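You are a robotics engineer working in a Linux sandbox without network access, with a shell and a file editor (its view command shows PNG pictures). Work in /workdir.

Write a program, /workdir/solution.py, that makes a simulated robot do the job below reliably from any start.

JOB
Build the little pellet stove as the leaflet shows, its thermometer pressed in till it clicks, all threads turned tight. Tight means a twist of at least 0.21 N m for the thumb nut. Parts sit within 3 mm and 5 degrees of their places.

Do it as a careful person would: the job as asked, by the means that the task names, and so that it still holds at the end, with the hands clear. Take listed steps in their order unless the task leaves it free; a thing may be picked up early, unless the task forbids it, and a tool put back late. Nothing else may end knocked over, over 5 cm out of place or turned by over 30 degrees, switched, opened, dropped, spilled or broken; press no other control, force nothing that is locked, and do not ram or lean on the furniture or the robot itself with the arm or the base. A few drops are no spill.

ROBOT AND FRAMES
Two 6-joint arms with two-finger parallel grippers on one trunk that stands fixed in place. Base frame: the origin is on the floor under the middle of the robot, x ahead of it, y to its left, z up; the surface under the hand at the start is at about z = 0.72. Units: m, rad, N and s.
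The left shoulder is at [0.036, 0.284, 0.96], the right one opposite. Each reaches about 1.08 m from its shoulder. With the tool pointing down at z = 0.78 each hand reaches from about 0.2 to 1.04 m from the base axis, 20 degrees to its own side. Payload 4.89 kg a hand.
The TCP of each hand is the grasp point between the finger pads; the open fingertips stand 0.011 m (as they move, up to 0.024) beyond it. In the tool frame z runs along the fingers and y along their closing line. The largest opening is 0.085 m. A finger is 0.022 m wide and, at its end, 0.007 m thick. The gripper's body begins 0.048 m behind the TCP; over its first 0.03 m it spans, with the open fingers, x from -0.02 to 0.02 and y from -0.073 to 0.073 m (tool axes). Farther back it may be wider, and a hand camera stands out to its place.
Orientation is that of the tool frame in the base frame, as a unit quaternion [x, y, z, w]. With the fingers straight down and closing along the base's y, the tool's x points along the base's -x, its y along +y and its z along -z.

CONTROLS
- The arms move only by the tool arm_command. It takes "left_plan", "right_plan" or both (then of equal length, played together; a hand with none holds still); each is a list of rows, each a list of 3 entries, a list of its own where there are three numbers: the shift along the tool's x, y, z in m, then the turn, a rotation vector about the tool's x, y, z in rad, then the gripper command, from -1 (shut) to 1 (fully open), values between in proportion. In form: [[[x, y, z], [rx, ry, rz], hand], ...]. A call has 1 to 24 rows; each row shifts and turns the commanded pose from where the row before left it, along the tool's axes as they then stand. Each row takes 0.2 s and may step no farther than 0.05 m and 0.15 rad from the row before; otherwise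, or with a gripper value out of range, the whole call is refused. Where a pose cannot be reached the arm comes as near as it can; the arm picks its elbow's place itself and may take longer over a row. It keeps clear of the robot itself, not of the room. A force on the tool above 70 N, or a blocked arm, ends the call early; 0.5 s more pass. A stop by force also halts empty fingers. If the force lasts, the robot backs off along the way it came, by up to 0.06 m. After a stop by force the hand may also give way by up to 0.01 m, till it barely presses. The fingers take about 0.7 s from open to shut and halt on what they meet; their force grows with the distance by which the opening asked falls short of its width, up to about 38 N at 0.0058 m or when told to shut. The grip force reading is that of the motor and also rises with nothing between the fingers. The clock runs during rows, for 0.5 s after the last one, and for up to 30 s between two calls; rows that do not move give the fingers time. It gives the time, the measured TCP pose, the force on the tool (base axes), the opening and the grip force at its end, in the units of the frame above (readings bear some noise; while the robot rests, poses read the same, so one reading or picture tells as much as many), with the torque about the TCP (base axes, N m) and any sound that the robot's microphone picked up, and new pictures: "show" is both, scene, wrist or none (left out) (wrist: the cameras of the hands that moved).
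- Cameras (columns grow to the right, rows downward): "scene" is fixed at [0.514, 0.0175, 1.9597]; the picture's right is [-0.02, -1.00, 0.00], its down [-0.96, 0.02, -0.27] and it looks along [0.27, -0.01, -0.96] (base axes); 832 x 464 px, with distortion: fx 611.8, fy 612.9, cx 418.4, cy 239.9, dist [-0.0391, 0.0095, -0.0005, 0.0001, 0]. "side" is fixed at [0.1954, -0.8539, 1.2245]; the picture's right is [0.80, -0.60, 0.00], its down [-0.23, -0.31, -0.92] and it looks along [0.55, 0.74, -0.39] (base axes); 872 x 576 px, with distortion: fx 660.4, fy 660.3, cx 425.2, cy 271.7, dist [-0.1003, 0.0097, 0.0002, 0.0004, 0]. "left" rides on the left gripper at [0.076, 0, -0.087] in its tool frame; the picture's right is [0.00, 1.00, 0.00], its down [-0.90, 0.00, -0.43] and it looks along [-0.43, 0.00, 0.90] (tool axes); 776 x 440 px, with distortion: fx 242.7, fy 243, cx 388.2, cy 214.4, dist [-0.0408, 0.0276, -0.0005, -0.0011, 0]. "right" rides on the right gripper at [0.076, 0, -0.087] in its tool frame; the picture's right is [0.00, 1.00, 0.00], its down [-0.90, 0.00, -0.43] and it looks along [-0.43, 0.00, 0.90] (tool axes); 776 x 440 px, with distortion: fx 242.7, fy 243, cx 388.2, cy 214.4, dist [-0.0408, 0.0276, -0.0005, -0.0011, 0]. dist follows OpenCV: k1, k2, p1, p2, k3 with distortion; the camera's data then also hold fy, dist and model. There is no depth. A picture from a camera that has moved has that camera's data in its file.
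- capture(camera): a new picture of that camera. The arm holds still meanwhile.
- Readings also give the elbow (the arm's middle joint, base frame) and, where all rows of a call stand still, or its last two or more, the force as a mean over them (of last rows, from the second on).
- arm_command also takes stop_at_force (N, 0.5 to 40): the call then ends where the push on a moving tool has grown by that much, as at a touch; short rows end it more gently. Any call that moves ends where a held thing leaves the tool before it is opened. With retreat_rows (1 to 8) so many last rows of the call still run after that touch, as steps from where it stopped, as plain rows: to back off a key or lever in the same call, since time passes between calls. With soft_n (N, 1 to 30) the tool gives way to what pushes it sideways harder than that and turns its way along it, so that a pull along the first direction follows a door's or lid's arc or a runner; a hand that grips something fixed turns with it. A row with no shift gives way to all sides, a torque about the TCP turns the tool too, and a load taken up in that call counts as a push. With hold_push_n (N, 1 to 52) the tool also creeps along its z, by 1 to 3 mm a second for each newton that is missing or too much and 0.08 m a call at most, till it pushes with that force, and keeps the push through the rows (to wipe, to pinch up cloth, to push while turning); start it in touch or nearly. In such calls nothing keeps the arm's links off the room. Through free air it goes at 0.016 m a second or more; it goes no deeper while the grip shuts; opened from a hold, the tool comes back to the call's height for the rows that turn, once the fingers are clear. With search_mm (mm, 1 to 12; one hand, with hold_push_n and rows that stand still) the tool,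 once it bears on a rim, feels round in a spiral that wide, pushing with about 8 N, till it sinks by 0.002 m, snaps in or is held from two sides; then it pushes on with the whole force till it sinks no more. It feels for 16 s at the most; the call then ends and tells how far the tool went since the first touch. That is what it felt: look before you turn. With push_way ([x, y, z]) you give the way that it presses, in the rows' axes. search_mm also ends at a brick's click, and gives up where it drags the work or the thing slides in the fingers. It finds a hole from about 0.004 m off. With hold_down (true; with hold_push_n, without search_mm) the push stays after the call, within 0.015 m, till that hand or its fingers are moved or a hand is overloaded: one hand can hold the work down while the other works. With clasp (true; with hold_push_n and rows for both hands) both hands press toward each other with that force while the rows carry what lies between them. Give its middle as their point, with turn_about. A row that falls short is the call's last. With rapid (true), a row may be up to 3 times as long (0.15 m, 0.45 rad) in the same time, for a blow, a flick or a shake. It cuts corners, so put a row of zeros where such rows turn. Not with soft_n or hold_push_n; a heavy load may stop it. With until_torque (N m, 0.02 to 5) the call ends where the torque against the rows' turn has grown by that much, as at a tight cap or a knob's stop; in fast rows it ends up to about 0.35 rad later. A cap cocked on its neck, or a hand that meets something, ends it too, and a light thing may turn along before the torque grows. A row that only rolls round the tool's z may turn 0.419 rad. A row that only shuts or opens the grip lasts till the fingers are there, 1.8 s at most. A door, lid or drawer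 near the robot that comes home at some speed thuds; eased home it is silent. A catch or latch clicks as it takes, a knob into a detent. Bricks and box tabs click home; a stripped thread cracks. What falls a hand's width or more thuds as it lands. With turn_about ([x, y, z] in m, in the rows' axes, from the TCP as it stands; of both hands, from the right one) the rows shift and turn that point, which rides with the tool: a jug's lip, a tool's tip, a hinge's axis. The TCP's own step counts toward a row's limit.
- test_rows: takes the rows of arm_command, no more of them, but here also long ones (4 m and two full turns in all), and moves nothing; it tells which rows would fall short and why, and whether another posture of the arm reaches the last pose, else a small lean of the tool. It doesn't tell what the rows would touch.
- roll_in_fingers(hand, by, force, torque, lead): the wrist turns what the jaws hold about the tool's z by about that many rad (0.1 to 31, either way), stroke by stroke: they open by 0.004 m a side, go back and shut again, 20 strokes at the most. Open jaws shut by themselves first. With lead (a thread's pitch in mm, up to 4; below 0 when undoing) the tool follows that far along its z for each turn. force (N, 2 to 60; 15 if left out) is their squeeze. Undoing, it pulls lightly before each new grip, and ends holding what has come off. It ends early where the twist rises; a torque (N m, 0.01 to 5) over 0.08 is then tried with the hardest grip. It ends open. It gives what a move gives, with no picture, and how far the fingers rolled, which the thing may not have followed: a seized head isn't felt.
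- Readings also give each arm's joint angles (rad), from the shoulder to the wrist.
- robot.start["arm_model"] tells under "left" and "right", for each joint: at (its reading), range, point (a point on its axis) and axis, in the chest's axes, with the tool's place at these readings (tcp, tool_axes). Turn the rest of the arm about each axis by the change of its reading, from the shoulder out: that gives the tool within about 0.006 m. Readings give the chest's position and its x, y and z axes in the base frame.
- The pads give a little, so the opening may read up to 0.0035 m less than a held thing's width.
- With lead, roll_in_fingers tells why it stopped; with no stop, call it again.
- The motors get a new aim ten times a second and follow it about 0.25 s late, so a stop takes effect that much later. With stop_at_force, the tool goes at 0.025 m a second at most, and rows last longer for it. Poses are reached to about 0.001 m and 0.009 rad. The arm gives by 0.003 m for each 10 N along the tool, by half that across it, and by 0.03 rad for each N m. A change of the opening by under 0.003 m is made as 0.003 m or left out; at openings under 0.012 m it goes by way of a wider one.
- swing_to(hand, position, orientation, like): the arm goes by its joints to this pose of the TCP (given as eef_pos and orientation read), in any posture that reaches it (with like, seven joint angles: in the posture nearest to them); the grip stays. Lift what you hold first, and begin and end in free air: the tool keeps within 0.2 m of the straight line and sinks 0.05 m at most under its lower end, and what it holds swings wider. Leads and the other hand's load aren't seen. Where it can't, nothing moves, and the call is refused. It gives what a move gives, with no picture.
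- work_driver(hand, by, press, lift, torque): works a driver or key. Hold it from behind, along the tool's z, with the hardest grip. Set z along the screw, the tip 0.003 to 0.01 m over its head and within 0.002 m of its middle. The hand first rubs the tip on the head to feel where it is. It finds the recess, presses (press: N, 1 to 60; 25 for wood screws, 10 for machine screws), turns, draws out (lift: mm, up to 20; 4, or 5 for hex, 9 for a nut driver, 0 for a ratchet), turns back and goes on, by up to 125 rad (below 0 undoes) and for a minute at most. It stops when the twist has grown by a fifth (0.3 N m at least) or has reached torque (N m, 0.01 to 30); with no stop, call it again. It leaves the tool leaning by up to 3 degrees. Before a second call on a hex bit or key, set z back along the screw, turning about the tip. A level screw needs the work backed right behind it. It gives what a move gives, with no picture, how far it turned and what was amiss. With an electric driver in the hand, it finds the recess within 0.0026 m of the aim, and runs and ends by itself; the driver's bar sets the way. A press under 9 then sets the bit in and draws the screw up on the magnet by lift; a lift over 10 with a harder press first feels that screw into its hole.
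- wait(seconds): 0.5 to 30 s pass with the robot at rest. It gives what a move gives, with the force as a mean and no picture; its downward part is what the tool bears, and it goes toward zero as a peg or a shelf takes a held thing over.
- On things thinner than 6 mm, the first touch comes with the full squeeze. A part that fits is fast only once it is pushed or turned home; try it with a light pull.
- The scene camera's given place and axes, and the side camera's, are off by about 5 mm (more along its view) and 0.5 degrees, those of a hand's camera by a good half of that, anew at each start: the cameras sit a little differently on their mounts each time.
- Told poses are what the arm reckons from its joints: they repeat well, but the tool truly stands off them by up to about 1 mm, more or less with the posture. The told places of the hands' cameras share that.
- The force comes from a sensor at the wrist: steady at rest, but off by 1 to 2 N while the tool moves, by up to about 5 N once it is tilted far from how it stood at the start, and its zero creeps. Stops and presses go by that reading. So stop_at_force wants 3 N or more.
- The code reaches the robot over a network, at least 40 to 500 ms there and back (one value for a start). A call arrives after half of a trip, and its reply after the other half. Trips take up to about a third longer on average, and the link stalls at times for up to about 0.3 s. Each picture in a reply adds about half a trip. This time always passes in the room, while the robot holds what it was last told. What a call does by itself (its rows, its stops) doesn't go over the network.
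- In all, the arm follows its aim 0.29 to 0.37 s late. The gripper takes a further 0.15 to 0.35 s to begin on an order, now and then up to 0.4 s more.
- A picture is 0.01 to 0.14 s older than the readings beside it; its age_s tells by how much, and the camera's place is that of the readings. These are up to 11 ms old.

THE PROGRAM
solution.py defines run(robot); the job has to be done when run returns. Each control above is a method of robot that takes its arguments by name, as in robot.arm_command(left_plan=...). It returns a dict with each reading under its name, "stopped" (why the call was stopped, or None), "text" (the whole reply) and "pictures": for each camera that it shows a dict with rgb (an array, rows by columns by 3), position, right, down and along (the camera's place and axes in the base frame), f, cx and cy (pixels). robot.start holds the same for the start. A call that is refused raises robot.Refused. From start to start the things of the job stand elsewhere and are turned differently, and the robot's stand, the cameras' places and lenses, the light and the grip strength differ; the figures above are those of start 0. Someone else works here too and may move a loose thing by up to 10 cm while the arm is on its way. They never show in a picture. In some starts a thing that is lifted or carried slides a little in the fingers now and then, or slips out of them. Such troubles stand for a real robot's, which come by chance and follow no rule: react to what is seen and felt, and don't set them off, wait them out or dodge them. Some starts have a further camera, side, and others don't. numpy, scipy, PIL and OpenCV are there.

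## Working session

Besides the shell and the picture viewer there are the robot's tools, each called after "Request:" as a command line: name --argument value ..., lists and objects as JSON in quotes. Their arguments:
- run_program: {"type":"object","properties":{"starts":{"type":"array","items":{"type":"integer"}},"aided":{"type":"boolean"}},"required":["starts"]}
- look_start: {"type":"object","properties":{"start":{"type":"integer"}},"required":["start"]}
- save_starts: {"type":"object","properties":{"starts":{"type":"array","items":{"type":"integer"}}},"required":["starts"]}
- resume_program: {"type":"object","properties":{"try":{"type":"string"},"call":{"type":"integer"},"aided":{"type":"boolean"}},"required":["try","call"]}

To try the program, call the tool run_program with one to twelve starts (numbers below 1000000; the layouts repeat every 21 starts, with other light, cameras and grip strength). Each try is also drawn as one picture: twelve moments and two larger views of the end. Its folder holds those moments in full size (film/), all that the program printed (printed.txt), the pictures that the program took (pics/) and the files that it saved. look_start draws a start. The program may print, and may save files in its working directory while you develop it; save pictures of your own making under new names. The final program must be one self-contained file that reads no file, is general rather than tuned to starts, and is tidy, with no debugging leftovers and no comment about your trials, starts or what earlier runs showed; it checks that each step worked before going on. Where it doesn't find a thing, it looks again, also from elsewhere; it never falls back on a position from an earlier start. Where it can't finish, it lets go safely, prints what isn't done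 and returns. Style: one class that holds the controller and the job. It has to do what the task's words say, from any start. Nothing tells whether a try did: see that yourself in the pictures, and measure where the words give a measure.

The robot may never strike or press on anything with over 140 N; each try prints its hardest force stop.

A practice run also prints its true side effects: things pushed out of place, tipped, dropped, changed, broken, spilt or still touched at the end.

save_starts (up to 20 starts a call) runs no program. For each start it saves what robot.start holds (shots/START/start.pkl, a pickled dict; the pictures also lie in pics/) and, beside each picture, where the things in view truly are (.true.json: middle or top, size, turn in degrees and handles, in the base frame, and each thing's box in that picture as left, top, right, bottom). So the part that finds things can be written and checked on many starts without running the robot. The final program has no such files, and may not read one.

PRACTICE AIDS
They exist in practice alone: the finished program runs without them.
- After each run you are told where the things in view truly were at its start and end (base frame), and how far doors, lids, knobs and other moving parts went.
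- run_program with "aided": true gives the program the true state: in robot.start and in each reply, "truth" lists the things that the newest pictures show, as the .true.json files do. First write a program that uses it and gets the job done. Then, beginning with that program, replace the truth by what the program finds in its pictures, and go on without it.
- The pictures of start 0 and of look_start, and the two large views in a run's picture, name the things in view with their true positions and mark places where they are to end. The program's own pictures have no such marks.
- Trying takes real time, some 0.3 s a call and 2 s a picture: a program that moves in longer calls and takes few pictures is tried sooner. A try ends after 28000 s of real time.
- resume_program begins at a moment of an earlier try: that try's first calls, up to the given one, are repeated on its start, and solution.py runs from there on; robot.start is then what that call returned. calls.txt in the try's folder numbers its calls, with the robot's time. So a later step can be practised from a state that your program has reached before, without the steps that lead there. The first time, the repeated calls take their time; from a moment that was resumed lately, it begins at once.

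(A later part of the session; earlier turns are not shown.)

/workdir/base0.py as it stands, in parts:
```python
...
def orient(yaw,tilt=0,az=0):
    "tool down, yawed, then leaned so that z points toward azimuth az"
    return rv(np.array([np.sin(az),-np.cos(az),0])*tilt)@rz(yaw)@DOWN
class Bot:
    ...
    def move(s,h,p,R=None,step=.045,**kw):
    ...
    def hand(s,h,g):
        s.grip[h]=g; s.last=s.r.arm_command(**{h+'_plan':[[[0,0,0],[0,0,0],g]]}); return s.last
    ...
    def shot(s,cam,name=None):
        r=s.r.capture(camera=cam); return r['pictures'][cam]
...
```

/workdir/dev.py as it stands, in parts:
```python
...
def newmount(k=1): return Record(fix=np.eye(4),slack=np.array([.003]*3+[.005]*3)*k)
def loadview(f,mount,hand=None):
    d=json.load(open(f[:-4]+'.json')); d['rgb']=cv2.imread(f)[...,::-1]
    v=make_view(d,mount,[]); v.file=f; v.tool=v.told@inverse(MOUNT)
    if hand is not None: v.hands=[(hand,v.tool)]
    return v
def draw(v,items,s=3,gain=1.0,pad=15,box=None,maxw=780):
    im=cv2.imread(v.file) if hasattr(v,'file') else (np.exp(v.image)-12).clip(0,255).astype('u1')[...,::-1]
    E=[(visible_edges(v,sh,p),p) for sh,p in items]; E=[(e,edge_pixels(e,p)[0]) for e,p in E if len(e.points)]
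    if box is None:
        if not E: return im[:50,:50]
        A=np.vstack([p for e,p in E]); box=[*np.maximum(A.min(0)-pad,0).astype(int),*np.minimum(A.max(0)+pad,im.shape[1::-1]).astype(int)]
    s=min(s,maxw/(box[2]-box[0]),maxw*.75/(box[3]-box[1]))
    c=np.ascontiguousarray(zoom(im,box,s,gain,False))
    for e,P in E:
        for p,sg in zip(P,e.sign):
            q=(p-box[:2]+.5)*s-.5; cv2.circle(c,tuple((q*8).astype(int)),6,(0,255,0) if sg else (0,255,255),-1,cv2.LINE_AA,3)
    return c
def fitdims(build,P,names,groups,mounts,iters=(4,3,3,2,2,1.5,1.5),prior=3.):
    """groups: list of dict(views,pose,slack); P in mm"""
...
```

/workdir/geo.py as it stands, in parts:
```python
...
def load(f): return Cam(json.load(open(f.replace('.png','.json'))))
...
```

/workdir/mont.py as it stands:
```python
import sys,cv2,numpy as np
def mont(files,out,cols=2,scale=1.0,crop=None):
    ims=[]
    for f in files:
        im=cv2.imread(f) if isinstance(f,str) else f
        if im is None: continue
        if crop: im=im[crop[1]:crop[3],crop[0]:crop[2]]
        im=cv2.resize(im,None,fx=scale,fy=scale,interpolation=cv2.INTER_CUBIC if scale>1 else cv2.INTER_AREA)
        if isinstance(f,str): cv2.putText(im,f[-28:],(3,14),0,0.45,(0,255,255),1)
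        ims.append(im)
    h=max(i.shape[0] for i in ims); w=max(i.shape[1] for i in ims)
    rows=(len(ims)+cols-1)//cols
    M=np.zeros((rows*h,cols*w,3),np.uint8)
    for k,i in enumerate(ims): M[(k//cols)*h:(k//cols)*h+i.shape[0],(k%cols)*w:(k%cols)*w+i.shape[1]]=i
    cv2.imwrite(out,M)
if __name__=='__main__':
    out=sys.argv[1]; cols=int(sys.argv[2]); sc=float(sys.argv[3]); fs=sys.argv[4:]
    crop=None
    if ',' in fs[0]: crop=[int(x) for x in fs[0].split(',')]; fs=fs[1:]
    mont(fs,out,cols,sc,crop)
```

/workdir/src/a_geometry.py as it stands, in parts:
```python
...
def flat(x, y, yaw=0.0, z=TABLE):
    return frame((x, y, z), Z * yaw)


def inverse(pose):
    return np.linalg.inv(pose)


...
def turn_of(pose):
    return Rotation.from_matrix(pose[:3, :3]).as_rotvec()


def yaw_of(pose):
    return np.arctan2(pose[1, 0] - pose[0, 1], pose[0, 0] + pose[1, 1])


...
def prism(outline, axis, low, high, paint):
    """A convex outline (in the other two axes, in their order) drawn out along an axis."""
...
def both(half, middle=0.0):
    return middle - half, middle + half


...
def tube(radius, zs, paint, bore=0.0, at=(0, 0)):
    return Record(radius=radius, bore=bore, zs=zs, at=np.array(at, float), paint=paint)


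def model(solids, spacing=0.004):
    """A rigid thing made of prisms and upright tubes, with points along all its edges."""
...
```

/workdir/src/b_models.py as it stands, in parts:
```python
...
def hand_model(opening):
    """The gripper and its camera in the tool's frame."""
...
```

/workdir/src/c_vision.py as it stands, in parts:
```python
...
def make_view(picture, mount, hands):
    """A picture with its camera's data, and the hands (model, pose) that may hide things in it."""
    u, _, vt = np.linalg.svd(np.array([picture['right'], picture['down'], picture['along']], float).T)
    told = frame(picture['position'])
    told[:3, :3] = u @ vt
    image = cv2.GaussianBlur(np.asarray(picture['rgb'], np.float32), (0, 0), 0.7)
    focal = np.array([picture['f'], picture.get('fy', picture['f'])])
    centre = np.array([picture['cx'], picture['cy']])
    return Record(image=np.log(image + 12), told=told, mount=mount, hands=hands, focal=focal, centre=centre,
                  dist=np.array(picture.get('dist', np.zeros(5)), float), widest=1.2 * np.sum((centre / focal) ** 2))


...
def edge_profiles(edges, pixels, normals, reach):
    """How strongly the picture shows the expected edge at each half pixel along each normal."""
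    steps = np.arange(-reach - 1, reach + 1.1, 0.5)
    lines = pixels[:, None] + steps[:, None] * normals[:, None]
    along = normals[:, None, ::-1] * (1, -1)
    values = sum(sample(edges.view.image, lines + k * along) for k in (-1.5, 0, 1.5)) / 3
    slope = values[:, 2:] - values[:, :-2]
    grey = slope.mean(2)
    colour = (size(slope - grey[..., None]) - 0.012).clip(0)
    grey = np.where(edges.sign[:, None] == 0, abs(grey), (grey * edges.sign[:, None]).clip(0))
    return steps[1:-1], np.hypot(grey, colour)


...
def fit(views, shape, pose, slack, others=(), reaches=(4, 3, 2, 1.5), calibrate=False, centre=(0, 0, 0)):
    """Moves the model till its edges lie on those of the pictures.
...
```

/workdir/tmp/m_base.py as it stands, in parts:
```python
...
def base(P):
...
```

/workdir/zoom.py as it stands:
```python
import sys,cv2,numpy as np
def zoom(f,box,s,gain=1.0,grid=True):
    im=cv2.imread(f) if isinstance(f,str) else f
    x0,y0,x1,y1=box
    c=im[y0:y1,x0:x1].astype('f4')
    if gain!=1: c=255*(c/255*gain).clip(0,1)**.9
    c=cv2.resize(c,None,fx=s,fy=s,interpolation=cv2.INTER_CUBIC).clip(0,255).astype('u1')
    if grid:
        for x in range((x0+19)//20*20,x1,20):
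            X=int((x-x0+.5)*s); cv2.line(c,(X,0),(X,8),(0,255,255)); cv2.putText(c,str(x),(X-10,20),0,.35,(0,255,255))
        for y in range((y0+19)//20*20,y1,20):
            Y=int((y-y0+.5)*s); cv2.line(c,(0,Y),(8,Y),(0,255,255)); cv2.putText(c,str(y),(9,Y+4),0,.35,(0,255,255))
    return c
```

View /workdir/tmp/a.png

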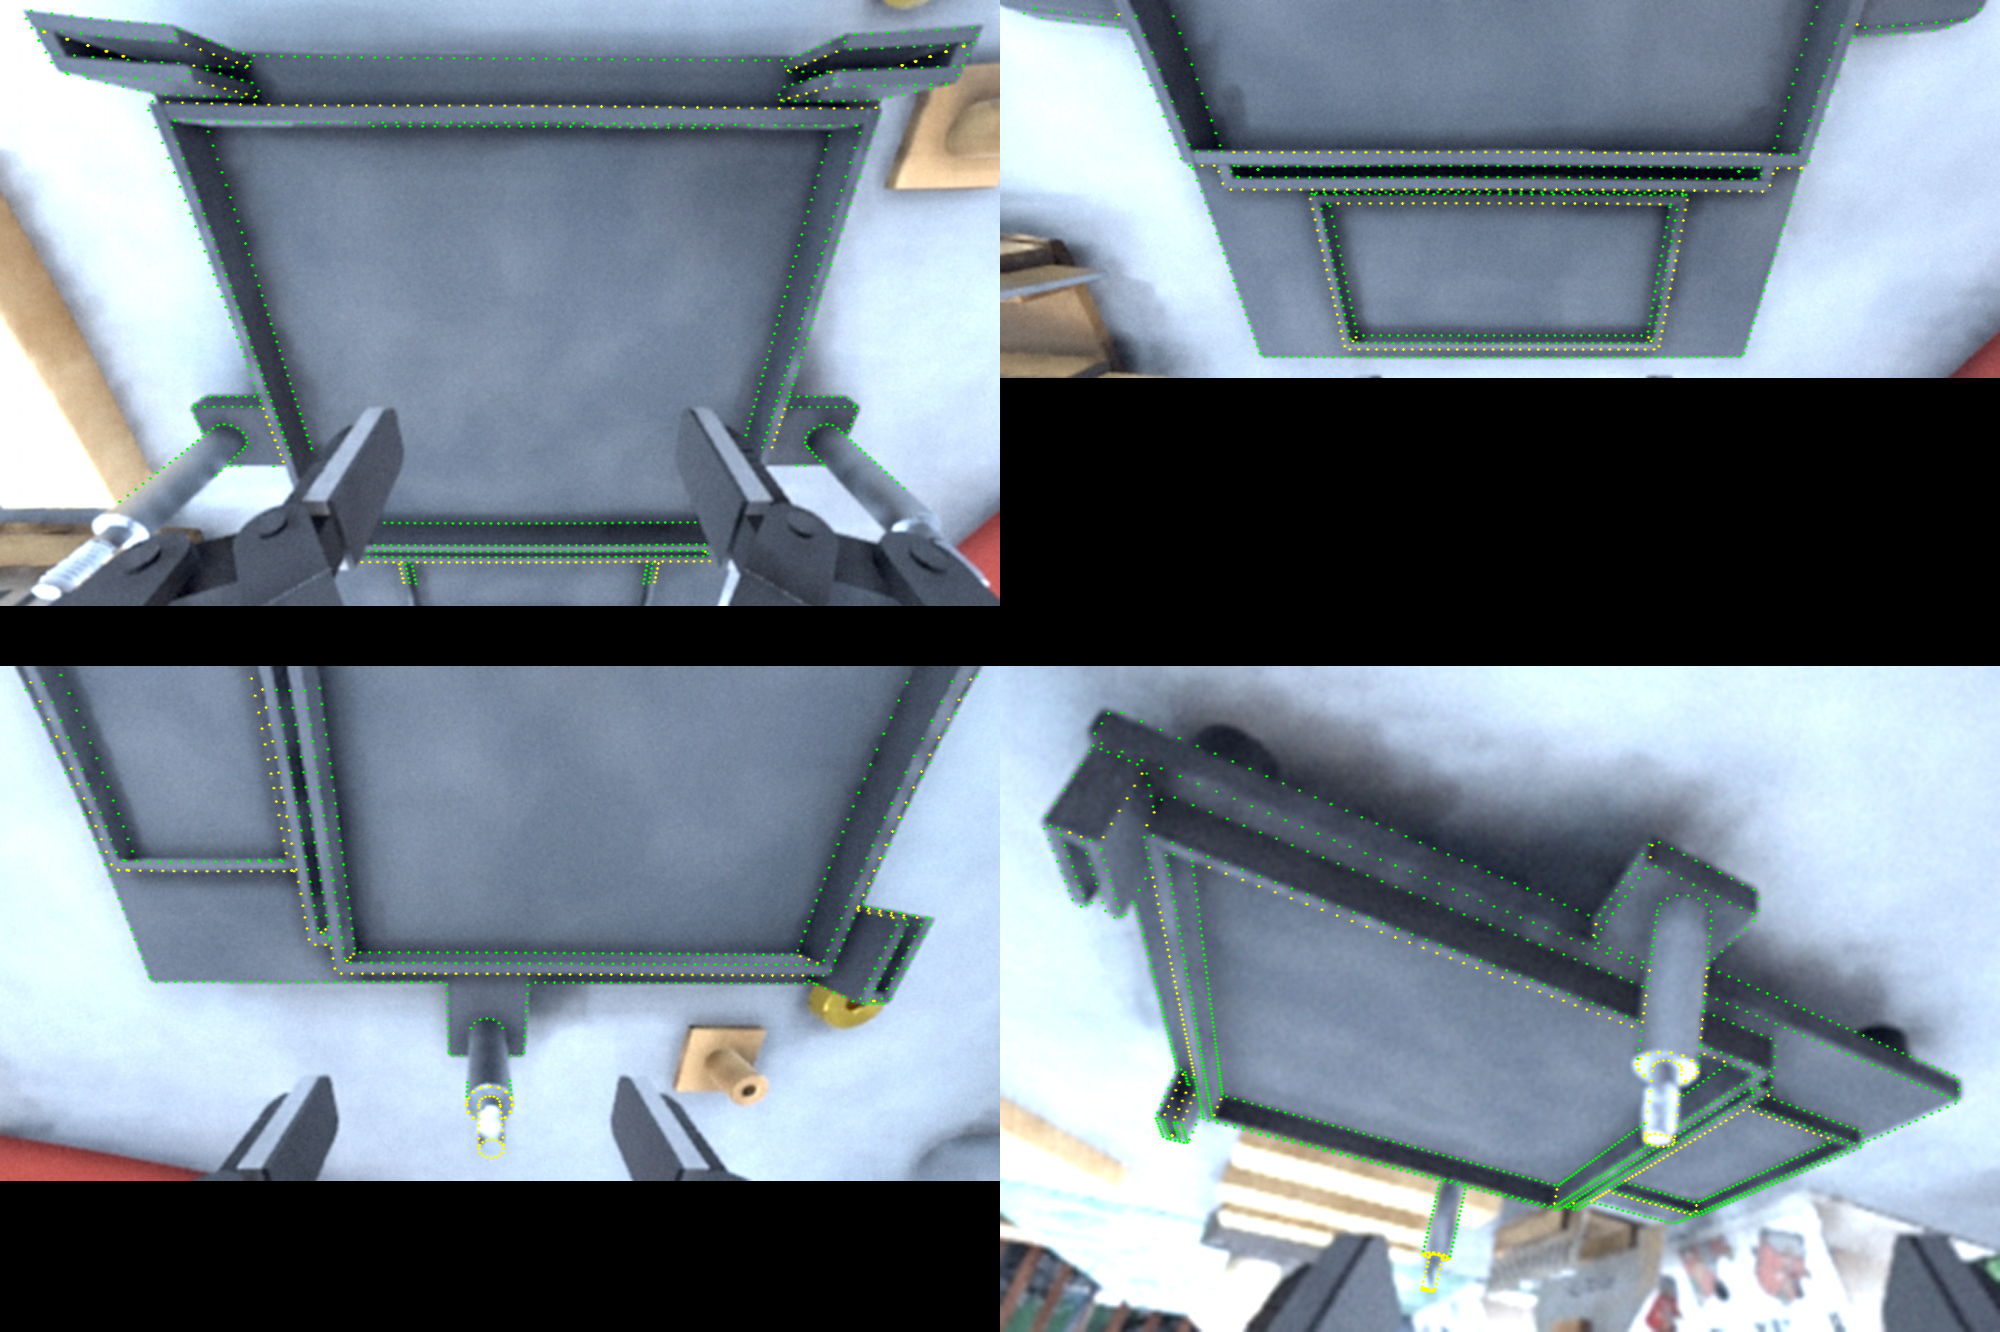

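```bash
cd /workdir; python3 - <<'E'
import re
s=open('src/c_vision.py').read()
s=s.replace("image=np.log(image + 12)","image=image + 12")
s=s.replace("""    slope = values[:, 2:] - values[:, :-2]
""","""    level = cv2.blur(values, (13, 1), borderType=cv2.BORDER_REFLECT)
    slope = (values[:, 2:] - values[:, :-2]) / (level if reach > 4 else values.mean(1, keepdims=True) + 0 * level)[:, 1:-1]
""")
s=s.replace("""    level = cv2.blur(values, (13, 1), borderType=cv2.BORDER_REFLECT)
    slope = (values[:, 2:] - values[:, :-2]) / (level if reach > 4 else values.mean(1, keepdims=True) + 0 * level)[:, 1:-1]
""","""    level = cv2.blur(values, (21, 1), borderType=cv2.BORDER_REFLECT)
    slope = (values[:, 2:] - values[:, :-2]) / level[:, 1:-1]
""")
open('src/c_vision.py','w').write(s)
s=open('dev.py').read()
s=s.replace("(np.exp(v.image)-12)","(v.image-12)")
open('dev.py','w').write(s)
E
python3 tmp/m_base.py
cat > tmp/m_hood.py <<'E'
import sys; sys.path.insert(0,'/workdir')
from dev import *
def hood(P):
    p=Record(**{k:v*MM for k,v in P.items()})
    S=[prism([(-p.w,0),(p.w,0),(p.w,p.zs),(p.tw,p.zt),(-p.tw,p.zt),(-p.w,p.zs)],0,p.x0,p.x1,RED)]
    S+=[box((p.h0,p.h1),both(p.hw),(p.hz0,p.hz1),WOOD),tube(p.hr,(p.zt,p.zt+.0002),BLACK,at=(p.hx,0)),tube(p.cr,(p.zt,p.cz),STEEL,p.cb,(p.cx,0)),tube(p.br,(p.zt,p.bz),STEEL,p.bb,(p.bx,p.by))]
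    for s in(-1,1):
        S+=[box(both(p.ew),sorted((s*p.w,s*p.ey)),(p.ez0,p.ez1),RED),tube(p.er,(p.ez1,p.ez1+.0002),STEEL,at=(0,s*p.py))]
    return model(S)
P=dict(w=112,zs=60,tw=71,zt=100,x0=-134,x1=141,h0=-25,h1=48,hw=8,hz0=118,hz1=131,hr=21,hx=102,cr=25,cb=21,cz=113,cx=-92,br=7,bb=3.5,bz=106,bx=-29,by=-45,ew=12,ey=153,ez0=48,ez1=52,er=5,py=141)
if __name__=='__main__':
    m=pickle.load(open('/workdir/tmp/base.pkl','rb'))[2]; H=hand_model(.085)
    V=[loadview(f'/workdir/runs/005_start17/pics/{k:03d}_left.png',m,H) for k in (59,63,68,73,47,53,6,18,25)]
    pose,sh=fit(V,hood(P),flat(.938,.4475,np.radians(163)),[.01,.01,0,0,0,.1],reaches=(6,5,4,3)); print(pose[:3,3],yaw_of(pose),sh)
    g=[dict(views=V,pose=pose,slack=[.01,.01,0,0,0,.1])]
    P=fitdims(hood,P,list(P),g,[],iters=(6,6,5,4,4,3,3,2,2,1.5,1.5))
    pickle.dump((P,g[0]['pose'],m),open('/workdir/tmp/hood.pkl','wb'))
    mont([draw(V[k],[(hood(P),g[0]['pose'])],gain=1.2,maxw=780) for k in(0,2,3,4)],'/workdir/tmp/a.png',2)
E
python3 tmp/m_hood.py
cat base0.py > solution.py; cat >> solution.py <<'E'
def run(robot):
    b=Bot(robot)
    def mv(h,p,R=None,**k): b.move(h,p,R,**k)
    def show(h,o,c):
        sg=1 if o=='right' else -1
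        for tilt,dz in ((80,0),(60,0)):
            R=orient(sg*np.radians(60),np.radians(tilt),sg*np.radians(60)); d=R@[-np.sin(.15),0,np.cos(.15)]
            p=np.array(c)-d*.16-R@[.076,0,-.087]
            mv(o,p-R[:,2]*.06,R); mv(o,p,R); b.last=robot.wait(seconds=.5); b.shot(o)
        mv(o,p-R[:,2]*.1,R)
    mv('right',[.5,-.3,1.05])
    for n,x,y,z,w in(('therm',.529,.511,.768,.034),('lid',.542,.394,.759,.018),('nut',.557,.211,.747,.028),('hopper',.405,.225,.775,.056),('chimney',.433,.326,.82,.046),('cowl',.633,.619,.765,.054)):
        R=orient(0) if n!='cowl' else orient(np.pi/2,np.radians(28),np.pi/2)
        if n=='cowl': y-=.008
        g=np.array([x,y,z]); mv('left',[x,y-.1*(n=='cowl'),.95],R); mv('left',g-R[:,2]*.06,R); b.shot('left'); mv('left',g,R); b.shot('left'); b.hand('left',-1)
        print(n,'width',b.last['left_gripper_width'],b.last['left_grasp_force'])
        mv('left',g+[0,0,.03]); b.shot('left'); mv('left',[x,min(y,.5),1.0]); mv('left',[.62,.1,1.0],orient(np.radians(-30))if n!='cowl' else orient(np.pi/2-.6,np.radians(28),np.pi/2-.6)); b.last=robot.wait(seconds=1); print(n,'F',b.last['left_contact_force']); b.shot('left')
        show('left','right',[.62,.1,.96])
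        mv('left',[x,min(y,.5),1.0],R); mv('left',g+[0,0,.03],R); mv('left',g+[0,0,.0005],R,step=.01); b.hand('left',1); mv('left',g-R[:,2]*.08); mv('left',[x,min(y,.5),.95])
E
```

```text
[0.7366 0.08   0.72  ] -0.0012793625913423245 0.5497614725363947 0.8301522731781006
n 8176 share 0.692 mad 0.313
x0=-146.79, x1=142.56, w=115.01, zb=19.24, bx0=-128.24, bx1=54.09, by=102.02, zw=43.64, wall=4.02, sx=62.24, sx2=65.93, sy=90.95, sy2=94.73, zs=44.16, gx0=71.31, gx1=130.50, gy=66.61, zg=37.66, gw=2.93, ew=17.59, ey=152.05, ez=28.43, pr=7.87, pz=78.46, py=140.34, tr=3.71, tz=97.87, k0=-146.40, k1=-143.51, k2=-139.04, k3=-135.83, ky0=82.15, ky1=112.92, ky2=112.94, kz=55.64
pose [0.736 0.08  0.72 ] [ 0.    0.   -0.03]
mount [1.02 0.62 1.34] [-0.03  0.21 -0.08]
[0.939  0.4486 0.72  ] 2.8473477187767062 0.4333114987590255
n 4291 share 0.781 mad 0.308
w=110.53, zs=55.27, tw=69.96, zt=100.21, x0=-134.03, x1=140.84, h0=-23.25, h1=47.12, hw=8.67, hz0=116.02, hz1=130.78, hr=21.98, hx=100.94, cr=22.76, cb=20.53, cz=113.81, cx=-91.53, br=8.18, bb=3.50, bz=101.85, bx=-30.97, by=-46.98, ew=13.82, ey=152.52, ez0=49.68, ez1=55.26, er=4.62, py=139.70
pose [0.9386 0.4477 0.72  ] [ -0.    -0.   163.17]
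```

View /workdir/tmp/a.png

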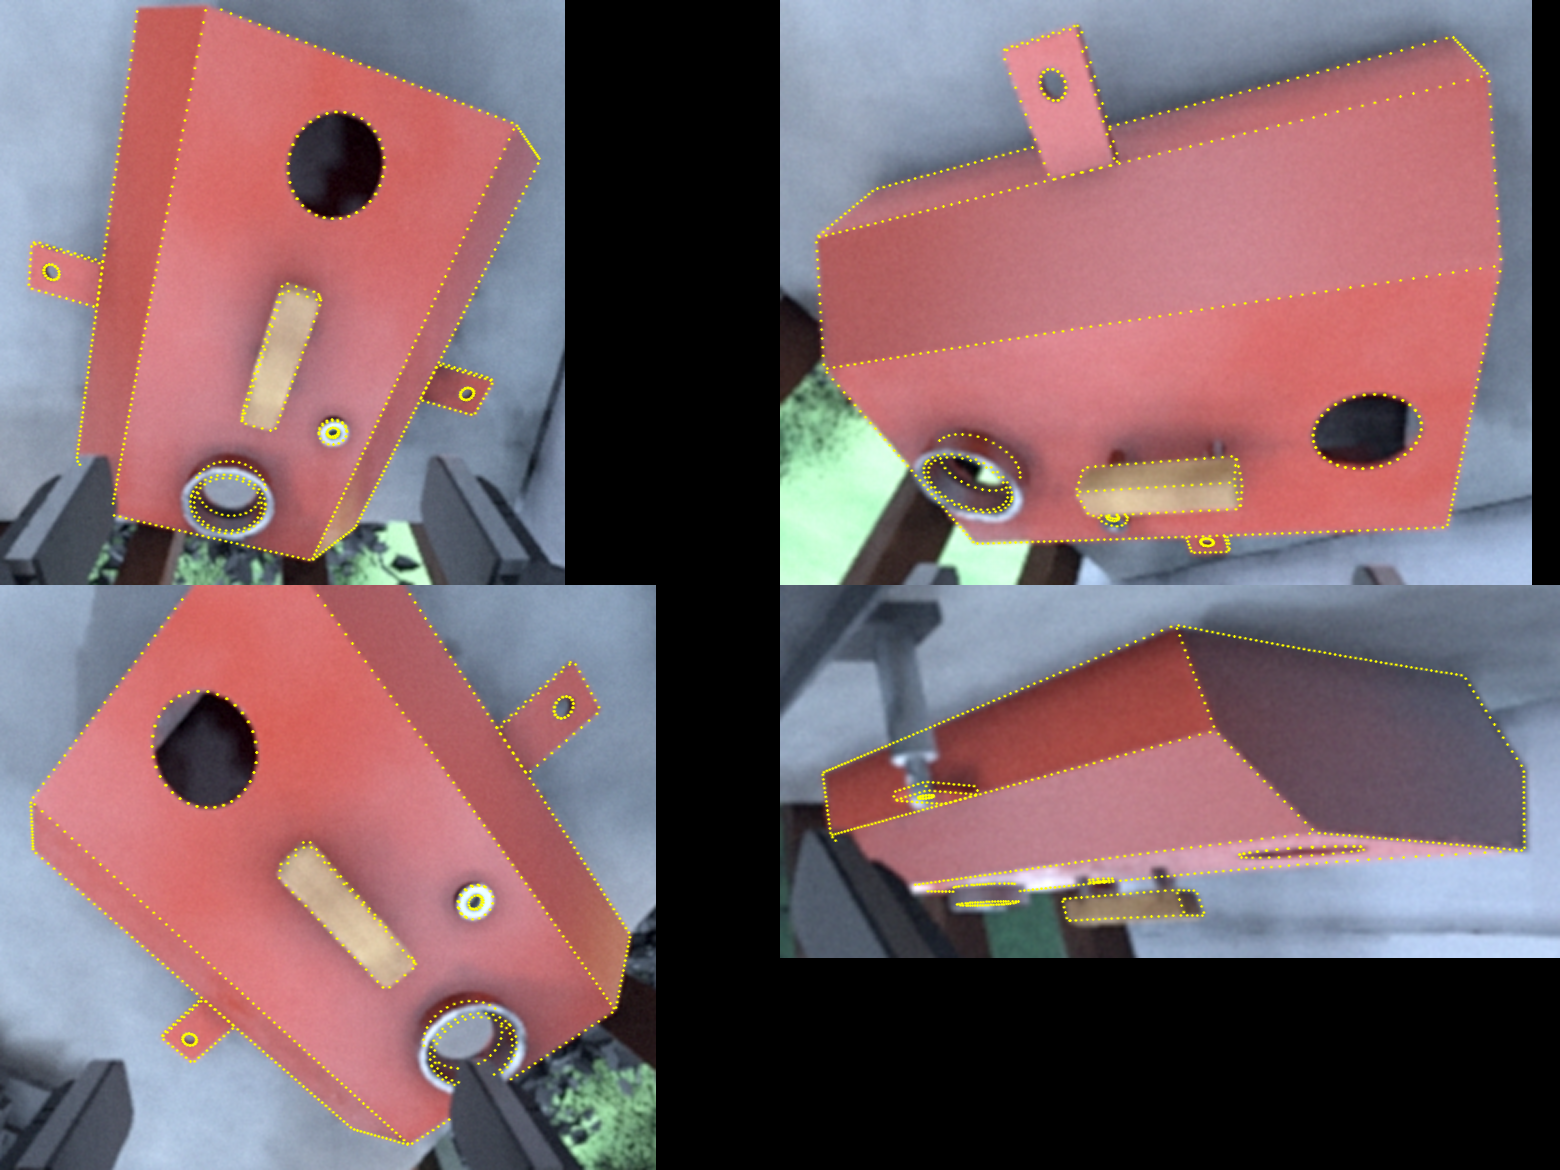

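Request:
run_program --starts '[17]'

```text
start 17: the program ran to its end; ended at 220 s after 163 calls; force stops 0; side effects: none; picture: runs/007_start17/film.png
truly, at the start (base frame, m): fire brick middle [0.696, -0.161, 0.731], turned -94.0 degrees; fire brick middle [0.452, -0.28, 0.731], turned 26.0 degrees; fire brick middle [0.681, -0.275, 0.731], turned -94.0 degrees; fire brick middle [0.677, -0.372, 0.731], turned -90.0 degrees; flame guard middle [0.834, -0.203, 0.752], turned -96.0 degrees; stove front middle [0.886, -0.208, 0.775], turned -96.0 degrees; fire grate middle [0.635, -0.46, 0.738], turned 161.0 degrees; stove hood middle [0.935, 0.448, 0.786], turned 73.0 degrees; chimney pipe middle [0.433, 0.326, 0.77], turned -80.0 degrees; rain cowl middle [0.633, 0.619, 0.742], turned -41.0 degrees; pellet hopper middle [0.405, 0.225, 0.748], turned -67.0 degrees; hopper lid middle [0.542, 0.394, 0.734], turned -158.0 degrees; thumb nut middle [0.557, 0.211, 0.727], turned 2.0 degrees; thumb nut middle [0.726, 0.574, 0.727], turned -80.0 degrees; stove thermometer middle [0.529, 0.511, 0.738], turned 134.0 degrees; slotted block middle [0.867, -0.206, 0.732], turned -96.0 degrees
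truly, at the end (base frame, m): fire brick middle [0.696, -0.161, 0.731], turned -94.0 degrees; fire brick middle [0.452, -0.28, 0.731], turned 26.0 degrees; fire brick middle [0.681, -0.275, 0.731], turned -94.0 degrees; fire brick middle [0.677, -0.372, 0.731], turned -90.0 degrees; flame guard middle [0.834, -0.203, 0.752], turned -96.0 degrees; stove front middle [0.886, -0.208, 0.775], turned -96.0 degrees; fire grate middle [0.635, -0.46, 0.738], turned 161.0 degrees; stove hood middle [0.935, 0.448, 0.786], turned 73.0 degrees; chimney pipe middle [0.433, 0.326, 0.77], turned -79.0 degrees; rain cowl middle [0.633, 0.62, 0.742], turned -40.0 degrees; pellet hopper middle [0.406, 0.225, 0.748], turned -63.0 degrees; hopper lid middle [0.541, 0.393, 0.734], turned -160.0 degrees; thumb nut middle [0.527, 0.269, 0.727], turned 18.0 degrees; thumb nut middle [0.726, 0.574, 0.727], turned -80.0 degrees; stove thermometer middle [0.528, 0.511, 0.738], turned 135.0 degrees; thermometer block middle [0.607, 0.25, 0.736], turned -90.0 degrees
 1.0707] err mm [ 0.6 -0.5  0.1] deg [0.29 0.1  0.2 ] F [0.8, 0.1, -2.2] t 167.0
right to [0.6022 0.0692 1.0407] err mm [ 0.1 -0.2 -0.5] deg [-0.03  0.17 -0.11] F [1.2, -0.2, -1.1] t 168.3
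right to [ 0.5589 -0.0058  1.0907] err mm [-0.4  0.6 -0.1] deg [-0.28  0.09 -0.17] F [1.2, 0.4, -1.0] t 171.3
left to [0.433 0.326 1.   ] err mm [0.  0.4 0.2] deg [ 0.23  0.   -0.11] F [-0.1, -0.3, -1.1] t 173.6
left to [0.433 0.326 0.85 ] err mm [0.5 0.1 0.5] deg [-0.34  0.   -0.23] F [-0.4, 0.0, -1.0] t 175.3
left to [0.433  0.326  0.8205] err mm [-0.1  0.1  0.2] deg [0.23 0.   0.34] F [0.1, -0.1, -0.8] t 177.0
left to [0.433 0.326 0.9  ] err mm [-0.2  0.2  0.3] deg [0. 0. 0.] F [0.2, -0.1, -0.2] t 180.6
left to [0.433 0.326 0.95 ] err mm [ 0.1 -0.1 -0.1] deg [ 0.   -0.11 -0.  ] F [0.2, 0.1, 0.2] t 181.9
left to [0.633 0.511 0.95 ] err mm [ 1.  -0.3 -1. ] deg [-0.01  0.16  0.04] F [0.6, 0.4, -0.1] t 185.2
left to [0.633  0.5828 0.818 ] err mm [-0.5 -0.3  0.1] deg [-0.01  0.2  -0.12] F [0.7, -0.5, 0.1] t 186.9
left to [0.633 0.611 0.765] err mm [ 0.7 -0.7  0.3] deg [-0.01 -0.16 -0.04] F [0.9, -0.2, 0.4] t 188.5
cowl width 0.0536 36.7
left to [0.633 0.611 0.795] err mm [-0.6  0.3 -0.2] deg [0. 0. 0.] F [0.8, -0.2, -0.6] t 192.2
left to [0.633 0.5   1.   ] err mm [0.4 0.1 0.5] deg [0. 0. 0.] F [0.5, 0.9, 0.1] t 194.6
left to [0.62 0.1  1.  ] err mm [-0.2 -0.4  0.2] deg [-0.06 -0.04 -0.08] F [0.2, -0.1, -0.6] t 197.3
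cowl F [0.2, 0.5, -0.4]
right to [ 0.5599 -0.0041  1.0341] err mm [0.7 0.2 0.7] deg [-0.39 -0.21 -0.1 ] F [1.4, -0.1, -0.8] t 200.8
right to [0.5895 0.0471 1.0237] err mm [ -5.2 -11.4   3.8] deg [ 0.86 -0.42 -0.  ] F [-18.1, -35.5, 6.5] t 202.1
right to [0.5762 0.0242 1.0707] err mm [  7.1  13.6 -11.2] deg [ 2.59 -1.3   0.02] F [1.5, -0.5, -1.0] t 205.2
right to [0.6022 0.0692 1.0407] err mm [-18.8 -30.4  18.3] deg [ 2.24 -1.32  0.07] F [1.3, -1.1, -1.2] t 206.3
right to [ 0.5589 -0.0058  1.0907] err mm [ 0.   0.  -0.5] deg [0.17 0.22 0.04] F [0.5, 0.5, -1.4] t 209.1
left to [0.633 0.5   1.   ] err mm [-0.6 -0.1  0.4] deg [ 0.07 -0.08 -0.02] F [0.5, 0.1, 0.0] t 211.9
left to [0.633 0.611 0.795] err mm [0.9 0.2 0. ] deg [ 0.07 -0.08 -0.02] F [0.0, 0.8, 0.3] t 214.0
left to [0.633  0.611  0.7655] err mm [-0.4  0.2  0.3] deg [ 0.07 -0.08 -0.02] F [0.0, 0.1, 0.1] t 215.5
left to [0.633  0.5734 0.8356] err mm [-0.4 -0.2 -0.8] deg [ 0.02  0.02 -0.08] F [0.3, 0.4, 0.4] t 218.5
left to [0.633 0.5   0.95 ] err mm [0.1 0.  1.1] deg [0. 0. 0.] F [0.1, 0.2, -0.2] t 220.2
```

```bash
cd /workdir; grep -E "width|F \[.*\]$|stopped" runs/007_start17/printed.txt | cut -c1-150; ls runs/007_start17/pics/*.png | xargs -n1 basename | tr '\n' ' '; P=runs/007_start17/pics; python3 mont.py tmp/a.png 6 1.6 308,40,468,240 $(ls $P/*right.png | tail -n +2); python3 mont.py tmp/b.png 8 1.0 288,120,488,340 $(ls $P/*left.png | tail -n +2)
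```

```text
therm width 0.0338 37.0
therm F [0.0, 0.3, -0.1]
lid width 0.0186 37.0
lid F [0.0, 0.1, -0.6]
nut width 0.0 19.7
nut F [-0.2, 0.3, 0.3]
hopper width 0.0559 36.3
hopper F [-0.3, -0.3, -0.7]
chimney width 0.0452 36.6
chimney F [-0.2, 0.3, -0.5]
cowl width 0.0536 36.7
cowl F [0.2, 0.5, -0.4]
000_left.png 000_right.png 000_scene.png 000_side.png 005_left.png 007_left.png 010_left.png 016_left.png 021_right.png 026_right.png 039_left.png 041_left.png 045_left.png 050_left.png 054_right.png 059_right.png 072_left.png 074_left.png 077_left.png 083_left.png 087_right.png 092_right.png 105_left.png 107_left.png 110_left.png 115_left.png 120_right.png 124_right.png 136_left.png 138_left.png 142_left.png 147_left.png 151_right.png 156_right.png 167_left.png 169_left.png 173_left.png 178_left.png 182_right.png 186_right.png 
```

View /workdir/tmp/a.png

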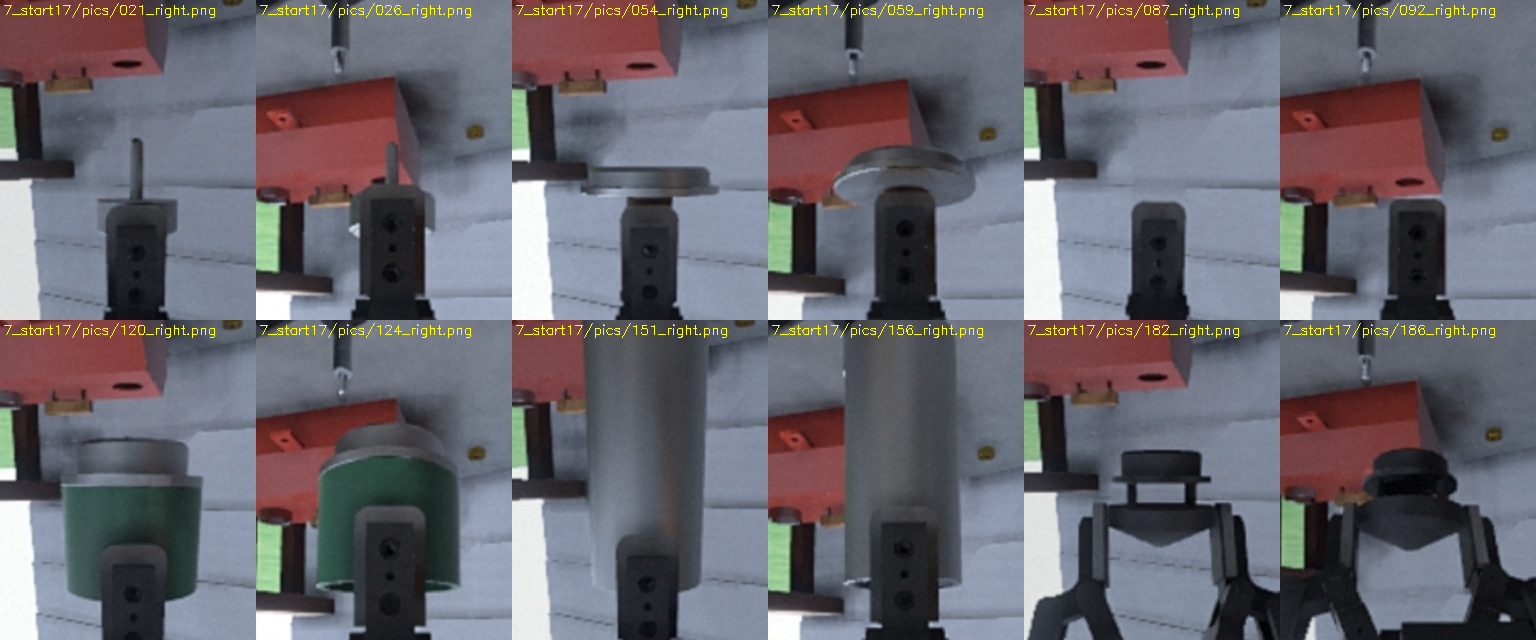

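View /workdir/tmp/b.png

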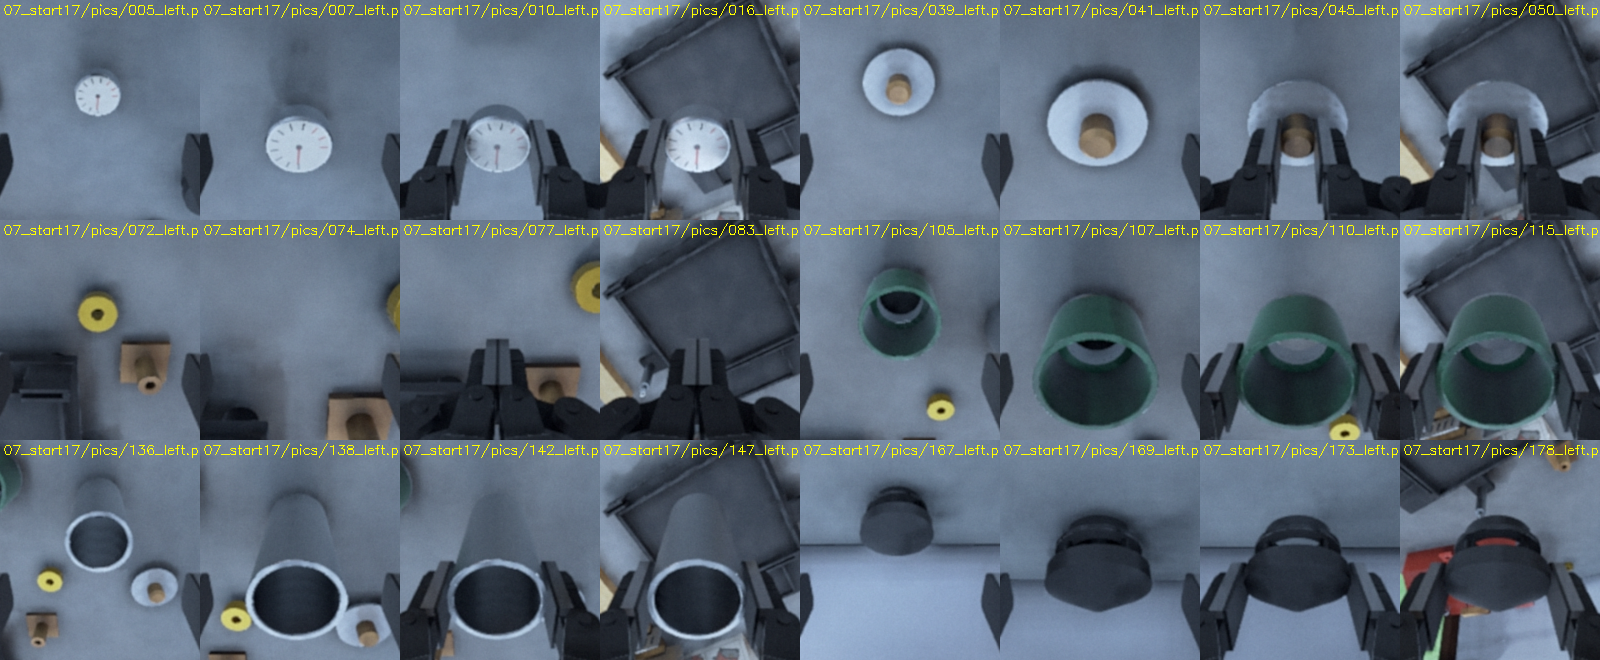

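```bash
cd /workdir; cat > tmp/m_small.py <<'E'
import sys; sys.path.insert(0,'/workdir'); sys.path.insert(0,'/workdir/tmp')
from dev import *
from m_base import base
import m_hood
PB,poseB,mL=pickle.load(open('/workdir/tmp/base.pkl','rb')); H=hand_model(.085)
R5='/workdir/runs/005_start17/pics/%03d_%s.png'; R7='/workdir/runs/007_start17/pics/%03d_%s.png'
def L(R,k,h='left',w=.085): return loadview(R%(k,h),mL if h=='left' else mR,hand_model(w))
mR=newmount()
V=[L(R5,k,'right') for k in(148,154,159,163,176,182,0)]
print(fit(V,base(PB),poseB,[0]*6,calibrate=True,reaches=(5,4,3,2,1.5))[1],mR.fix[:3,3],np.degrees(turn_of(mR.fix)))
def N(P): return Record(**{k:v*MM for k,v in P.items()})
def therm(P): p=N(P); return model([tube(p.sr,(0,p.z0),STEEL),tube(p.r,(p.z0,.0365),STEEL),tube(p.dr,(.0365,.0367),WHITE)],.002)
def lid(P): p=N(P); return model([tube(p.pr,(0,p.z0),STEEL),tube(p.r,(p.z0,p.z1),STEEL),tube(p.kr,(p.z1,p.z2),WOOD)],.002)
def hopper(P): p=N(P); return model([tube(p.pr,(0,p.z0),STEEL,p.pb),tube(p.r,(p.z0,p.z1),STEEL,p.pb),tube(p.r,(p.z1,p.z2),GREEN,p.b)],.002)
def chim(P): p=N(P); return model([tube(p.r,(0,p.z),STEEL,p.b)],.002)
def cowl(P): p=N(P); return model([tube(p.pr,(0,p.z0),IRON),tube(p.fr,(p.z0,p.z1),IRON),tube(p.r,(p.z2,p.z3),IRON)],.002)
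def nut(P): p=N(P); return model([tube(p.r,(0,p.z),BRASS,p.b)],.002)
def block(P): p=N(P); return model([box(both(p.w),both(p.w),(0,p.z0),WOOD),tube(p.r,(p.z0,p.z),WOOD,p.b)],.002)
out=[]
for f,P,xy,tab,held,w,dz in (
 (therm,dict(sr=2.5,z0=24,r=17,dr=16),(.529,.511),[(R5,78),(R5,84),(R7,5),(R7,7)],(16,21,26),.034,.048),
 (lid,dict(pr=24,z0=7,r=28,z1=10,kr=9.3,z2=28),(.542,.394),[(R5,90),(R5,96),(R7,39),(R7,41)],(50,54,59),.0186,.039),
 (hopper,dict(pr=21,pb=18,z0=12,r=28,z1=16,z2=57,b=25),(.405,.225),[(R5,114),(R7,105),(R7,107)],(115,120,124),.056,.055),
 (chim,dict(r=23,z=100,b=20),(.433,.326),[(R5,125),(R7,136),(R7,138)],(147,151,156),.045,.1),
 (cowl,dict(pr=19,z0=12,fr=23,z1=14.5,r=27,z2=25,z3=30),(.633,.619),[(R5,142),(R5,68),(R7,167),(R7,169)],(178,182),.054,None),
 (nut,dict(r=14,z=15,b=4),(.557,.211),[(R5,102),(R5,108),(R7,72)],None,0,0),
 (block,dict(w=20,z0=4,r=8,z=32,b=3),(.607,.25),[(R5,12),(R5,108),(R7,72),(R5,25)],None,0,0)):
    G=[dict(views=[L(*a) for a in tab],pose=flat(*xy),slack=[.005,.005,0,0,0,0])]
    if held:
        v=L(R7,held[0],'left',w); pose=v.tool@inverse(L(R7,tab[-1][1]).tool)@flat(*xy)
        vs=[v]+[L(R7,k,'right') for k in held[1:]]
        for u in vs[1:]: u.hands.append(v.hands[0])
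        pose,_=fit(vs,f(P),pose,[.005,.005,.005,.05,.05,0],reaches=(6,5,4,3))
        G.append(dict(views=vs,pose=pose,slack=[.005,.005,.005,.05,.05,0]))
    print(f.__name__); P=fitdims(f,P,list(P),G,[],iters=(4,3,3,2,2,1.5,1.5))
    out+=[draw(G[0]['views'][-1],[(f(P),G[0]['pose'])],s=5,maxw=400,pad=8)]+([draw(G[1]['views'][1],[(f(P),G[1]['pose'])],s=5,maxw=400,pad=8,gain=1.4)] if held else [])
mont(out,'/workdir/tmp/a.png',4)
pickle.dump((mL,mR),open('/workdir/tmp/m17.pkl','wb'))
PH,poseH,_=pickle.load(open('/workdir/tmp/hood.pkl','rb')); PH.update(cr=27.5,cb=23.7,cz=114,bz=106,br=8)
fitdims(m_hood.hood,PH,['cr','cb','cz','cx','bz','br','bb','bx','by'],[dict(views=[L(R5,k) for k in(59,63,68,73)],pose=poseH,slack=[0]*6)],[],iters=(2,2,1.5,1.5))
E
python3 tmp/m_small.py
```

```text
0.6610289495771065 [-0.0015 -0.0005 -0.0017] [-0.1157 -0.1631 -0.0341]
therm
n 1092 share 0.685 mad 0.327
sr=2.41, z0=21.52, r=16.09, dr=16.01
pose [0.5304 0.5116 0.72  ] [ 0. -0.  0.]
pose [0.6191 0.102  0.9518] [  1.56   0.84 -29.84]
lid
n 1116 share 0.821 mad 0.261
pr=21.22, z0=7.50, r=27.90, z1=10.03, kr=9.38, z2=24.73
pose [0.5426 0.3941 0.72  ] [-0. -0.  0.]
pose [0.6204 0.1002 0.9607] [  0.41  -0.14 -30.22]
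hopper
n 1752 share 0.735 mad 0.377
pr=18.81, pb=18.46, z0=12.20, r=28.09, z1=16.32, z2=56.74, b=24.80
pose [0.4061 0.225  0.72  ] [0. 0. 0.]
pose [0.6221 0.0994 0.9439] [ -0.33   0.27 -29.94]
chim
n 818 share 0.812 mad 0.326
r=22.91, z=99.74, b=19.82
pose [0.4342 0.3263 0.72  ] [ 0. -0.  0.]
pose [0.6218 0.1028 0.9007] [  1.63  -0.38 -29.99]
cowl
n 1215 share 0.556 mad 0.321
pr=18.15, z0=12.63, fr=23.98, z1=12.67, r=26.95, z2=24.63, z3=33.90
pose [0.6339 0.6192 0.72  ] [ 0. -0. -0.]
pose [0.6284 0.1099 0.9506] [ -2.04   0.12 -34.29]
nut
n 244 share 0.804 mad 0.206
r=13.92, z=15.26, b=4.20
pose [0.5572 0.2106 0.72  ] [0. 0. 0.]
block
n 832 share 0.858 mad 0.285
w=19.64, z0=6.22, r=8.86, z=32.13, b=3.34
pose [0.6077 0.2498 0.72  ] [0. 0. 0.]
n 3194 share 0.831 mad 0.261
cr=27.91, cb=22.62, cz=114.74, cx=-90.77, bz=107.24?, br=8.07, bb=3.17, bx=-28.37, by=-46.01
pose [0.9386 0.4477 0.72  ] [ -0.    -0.   163.17]
```

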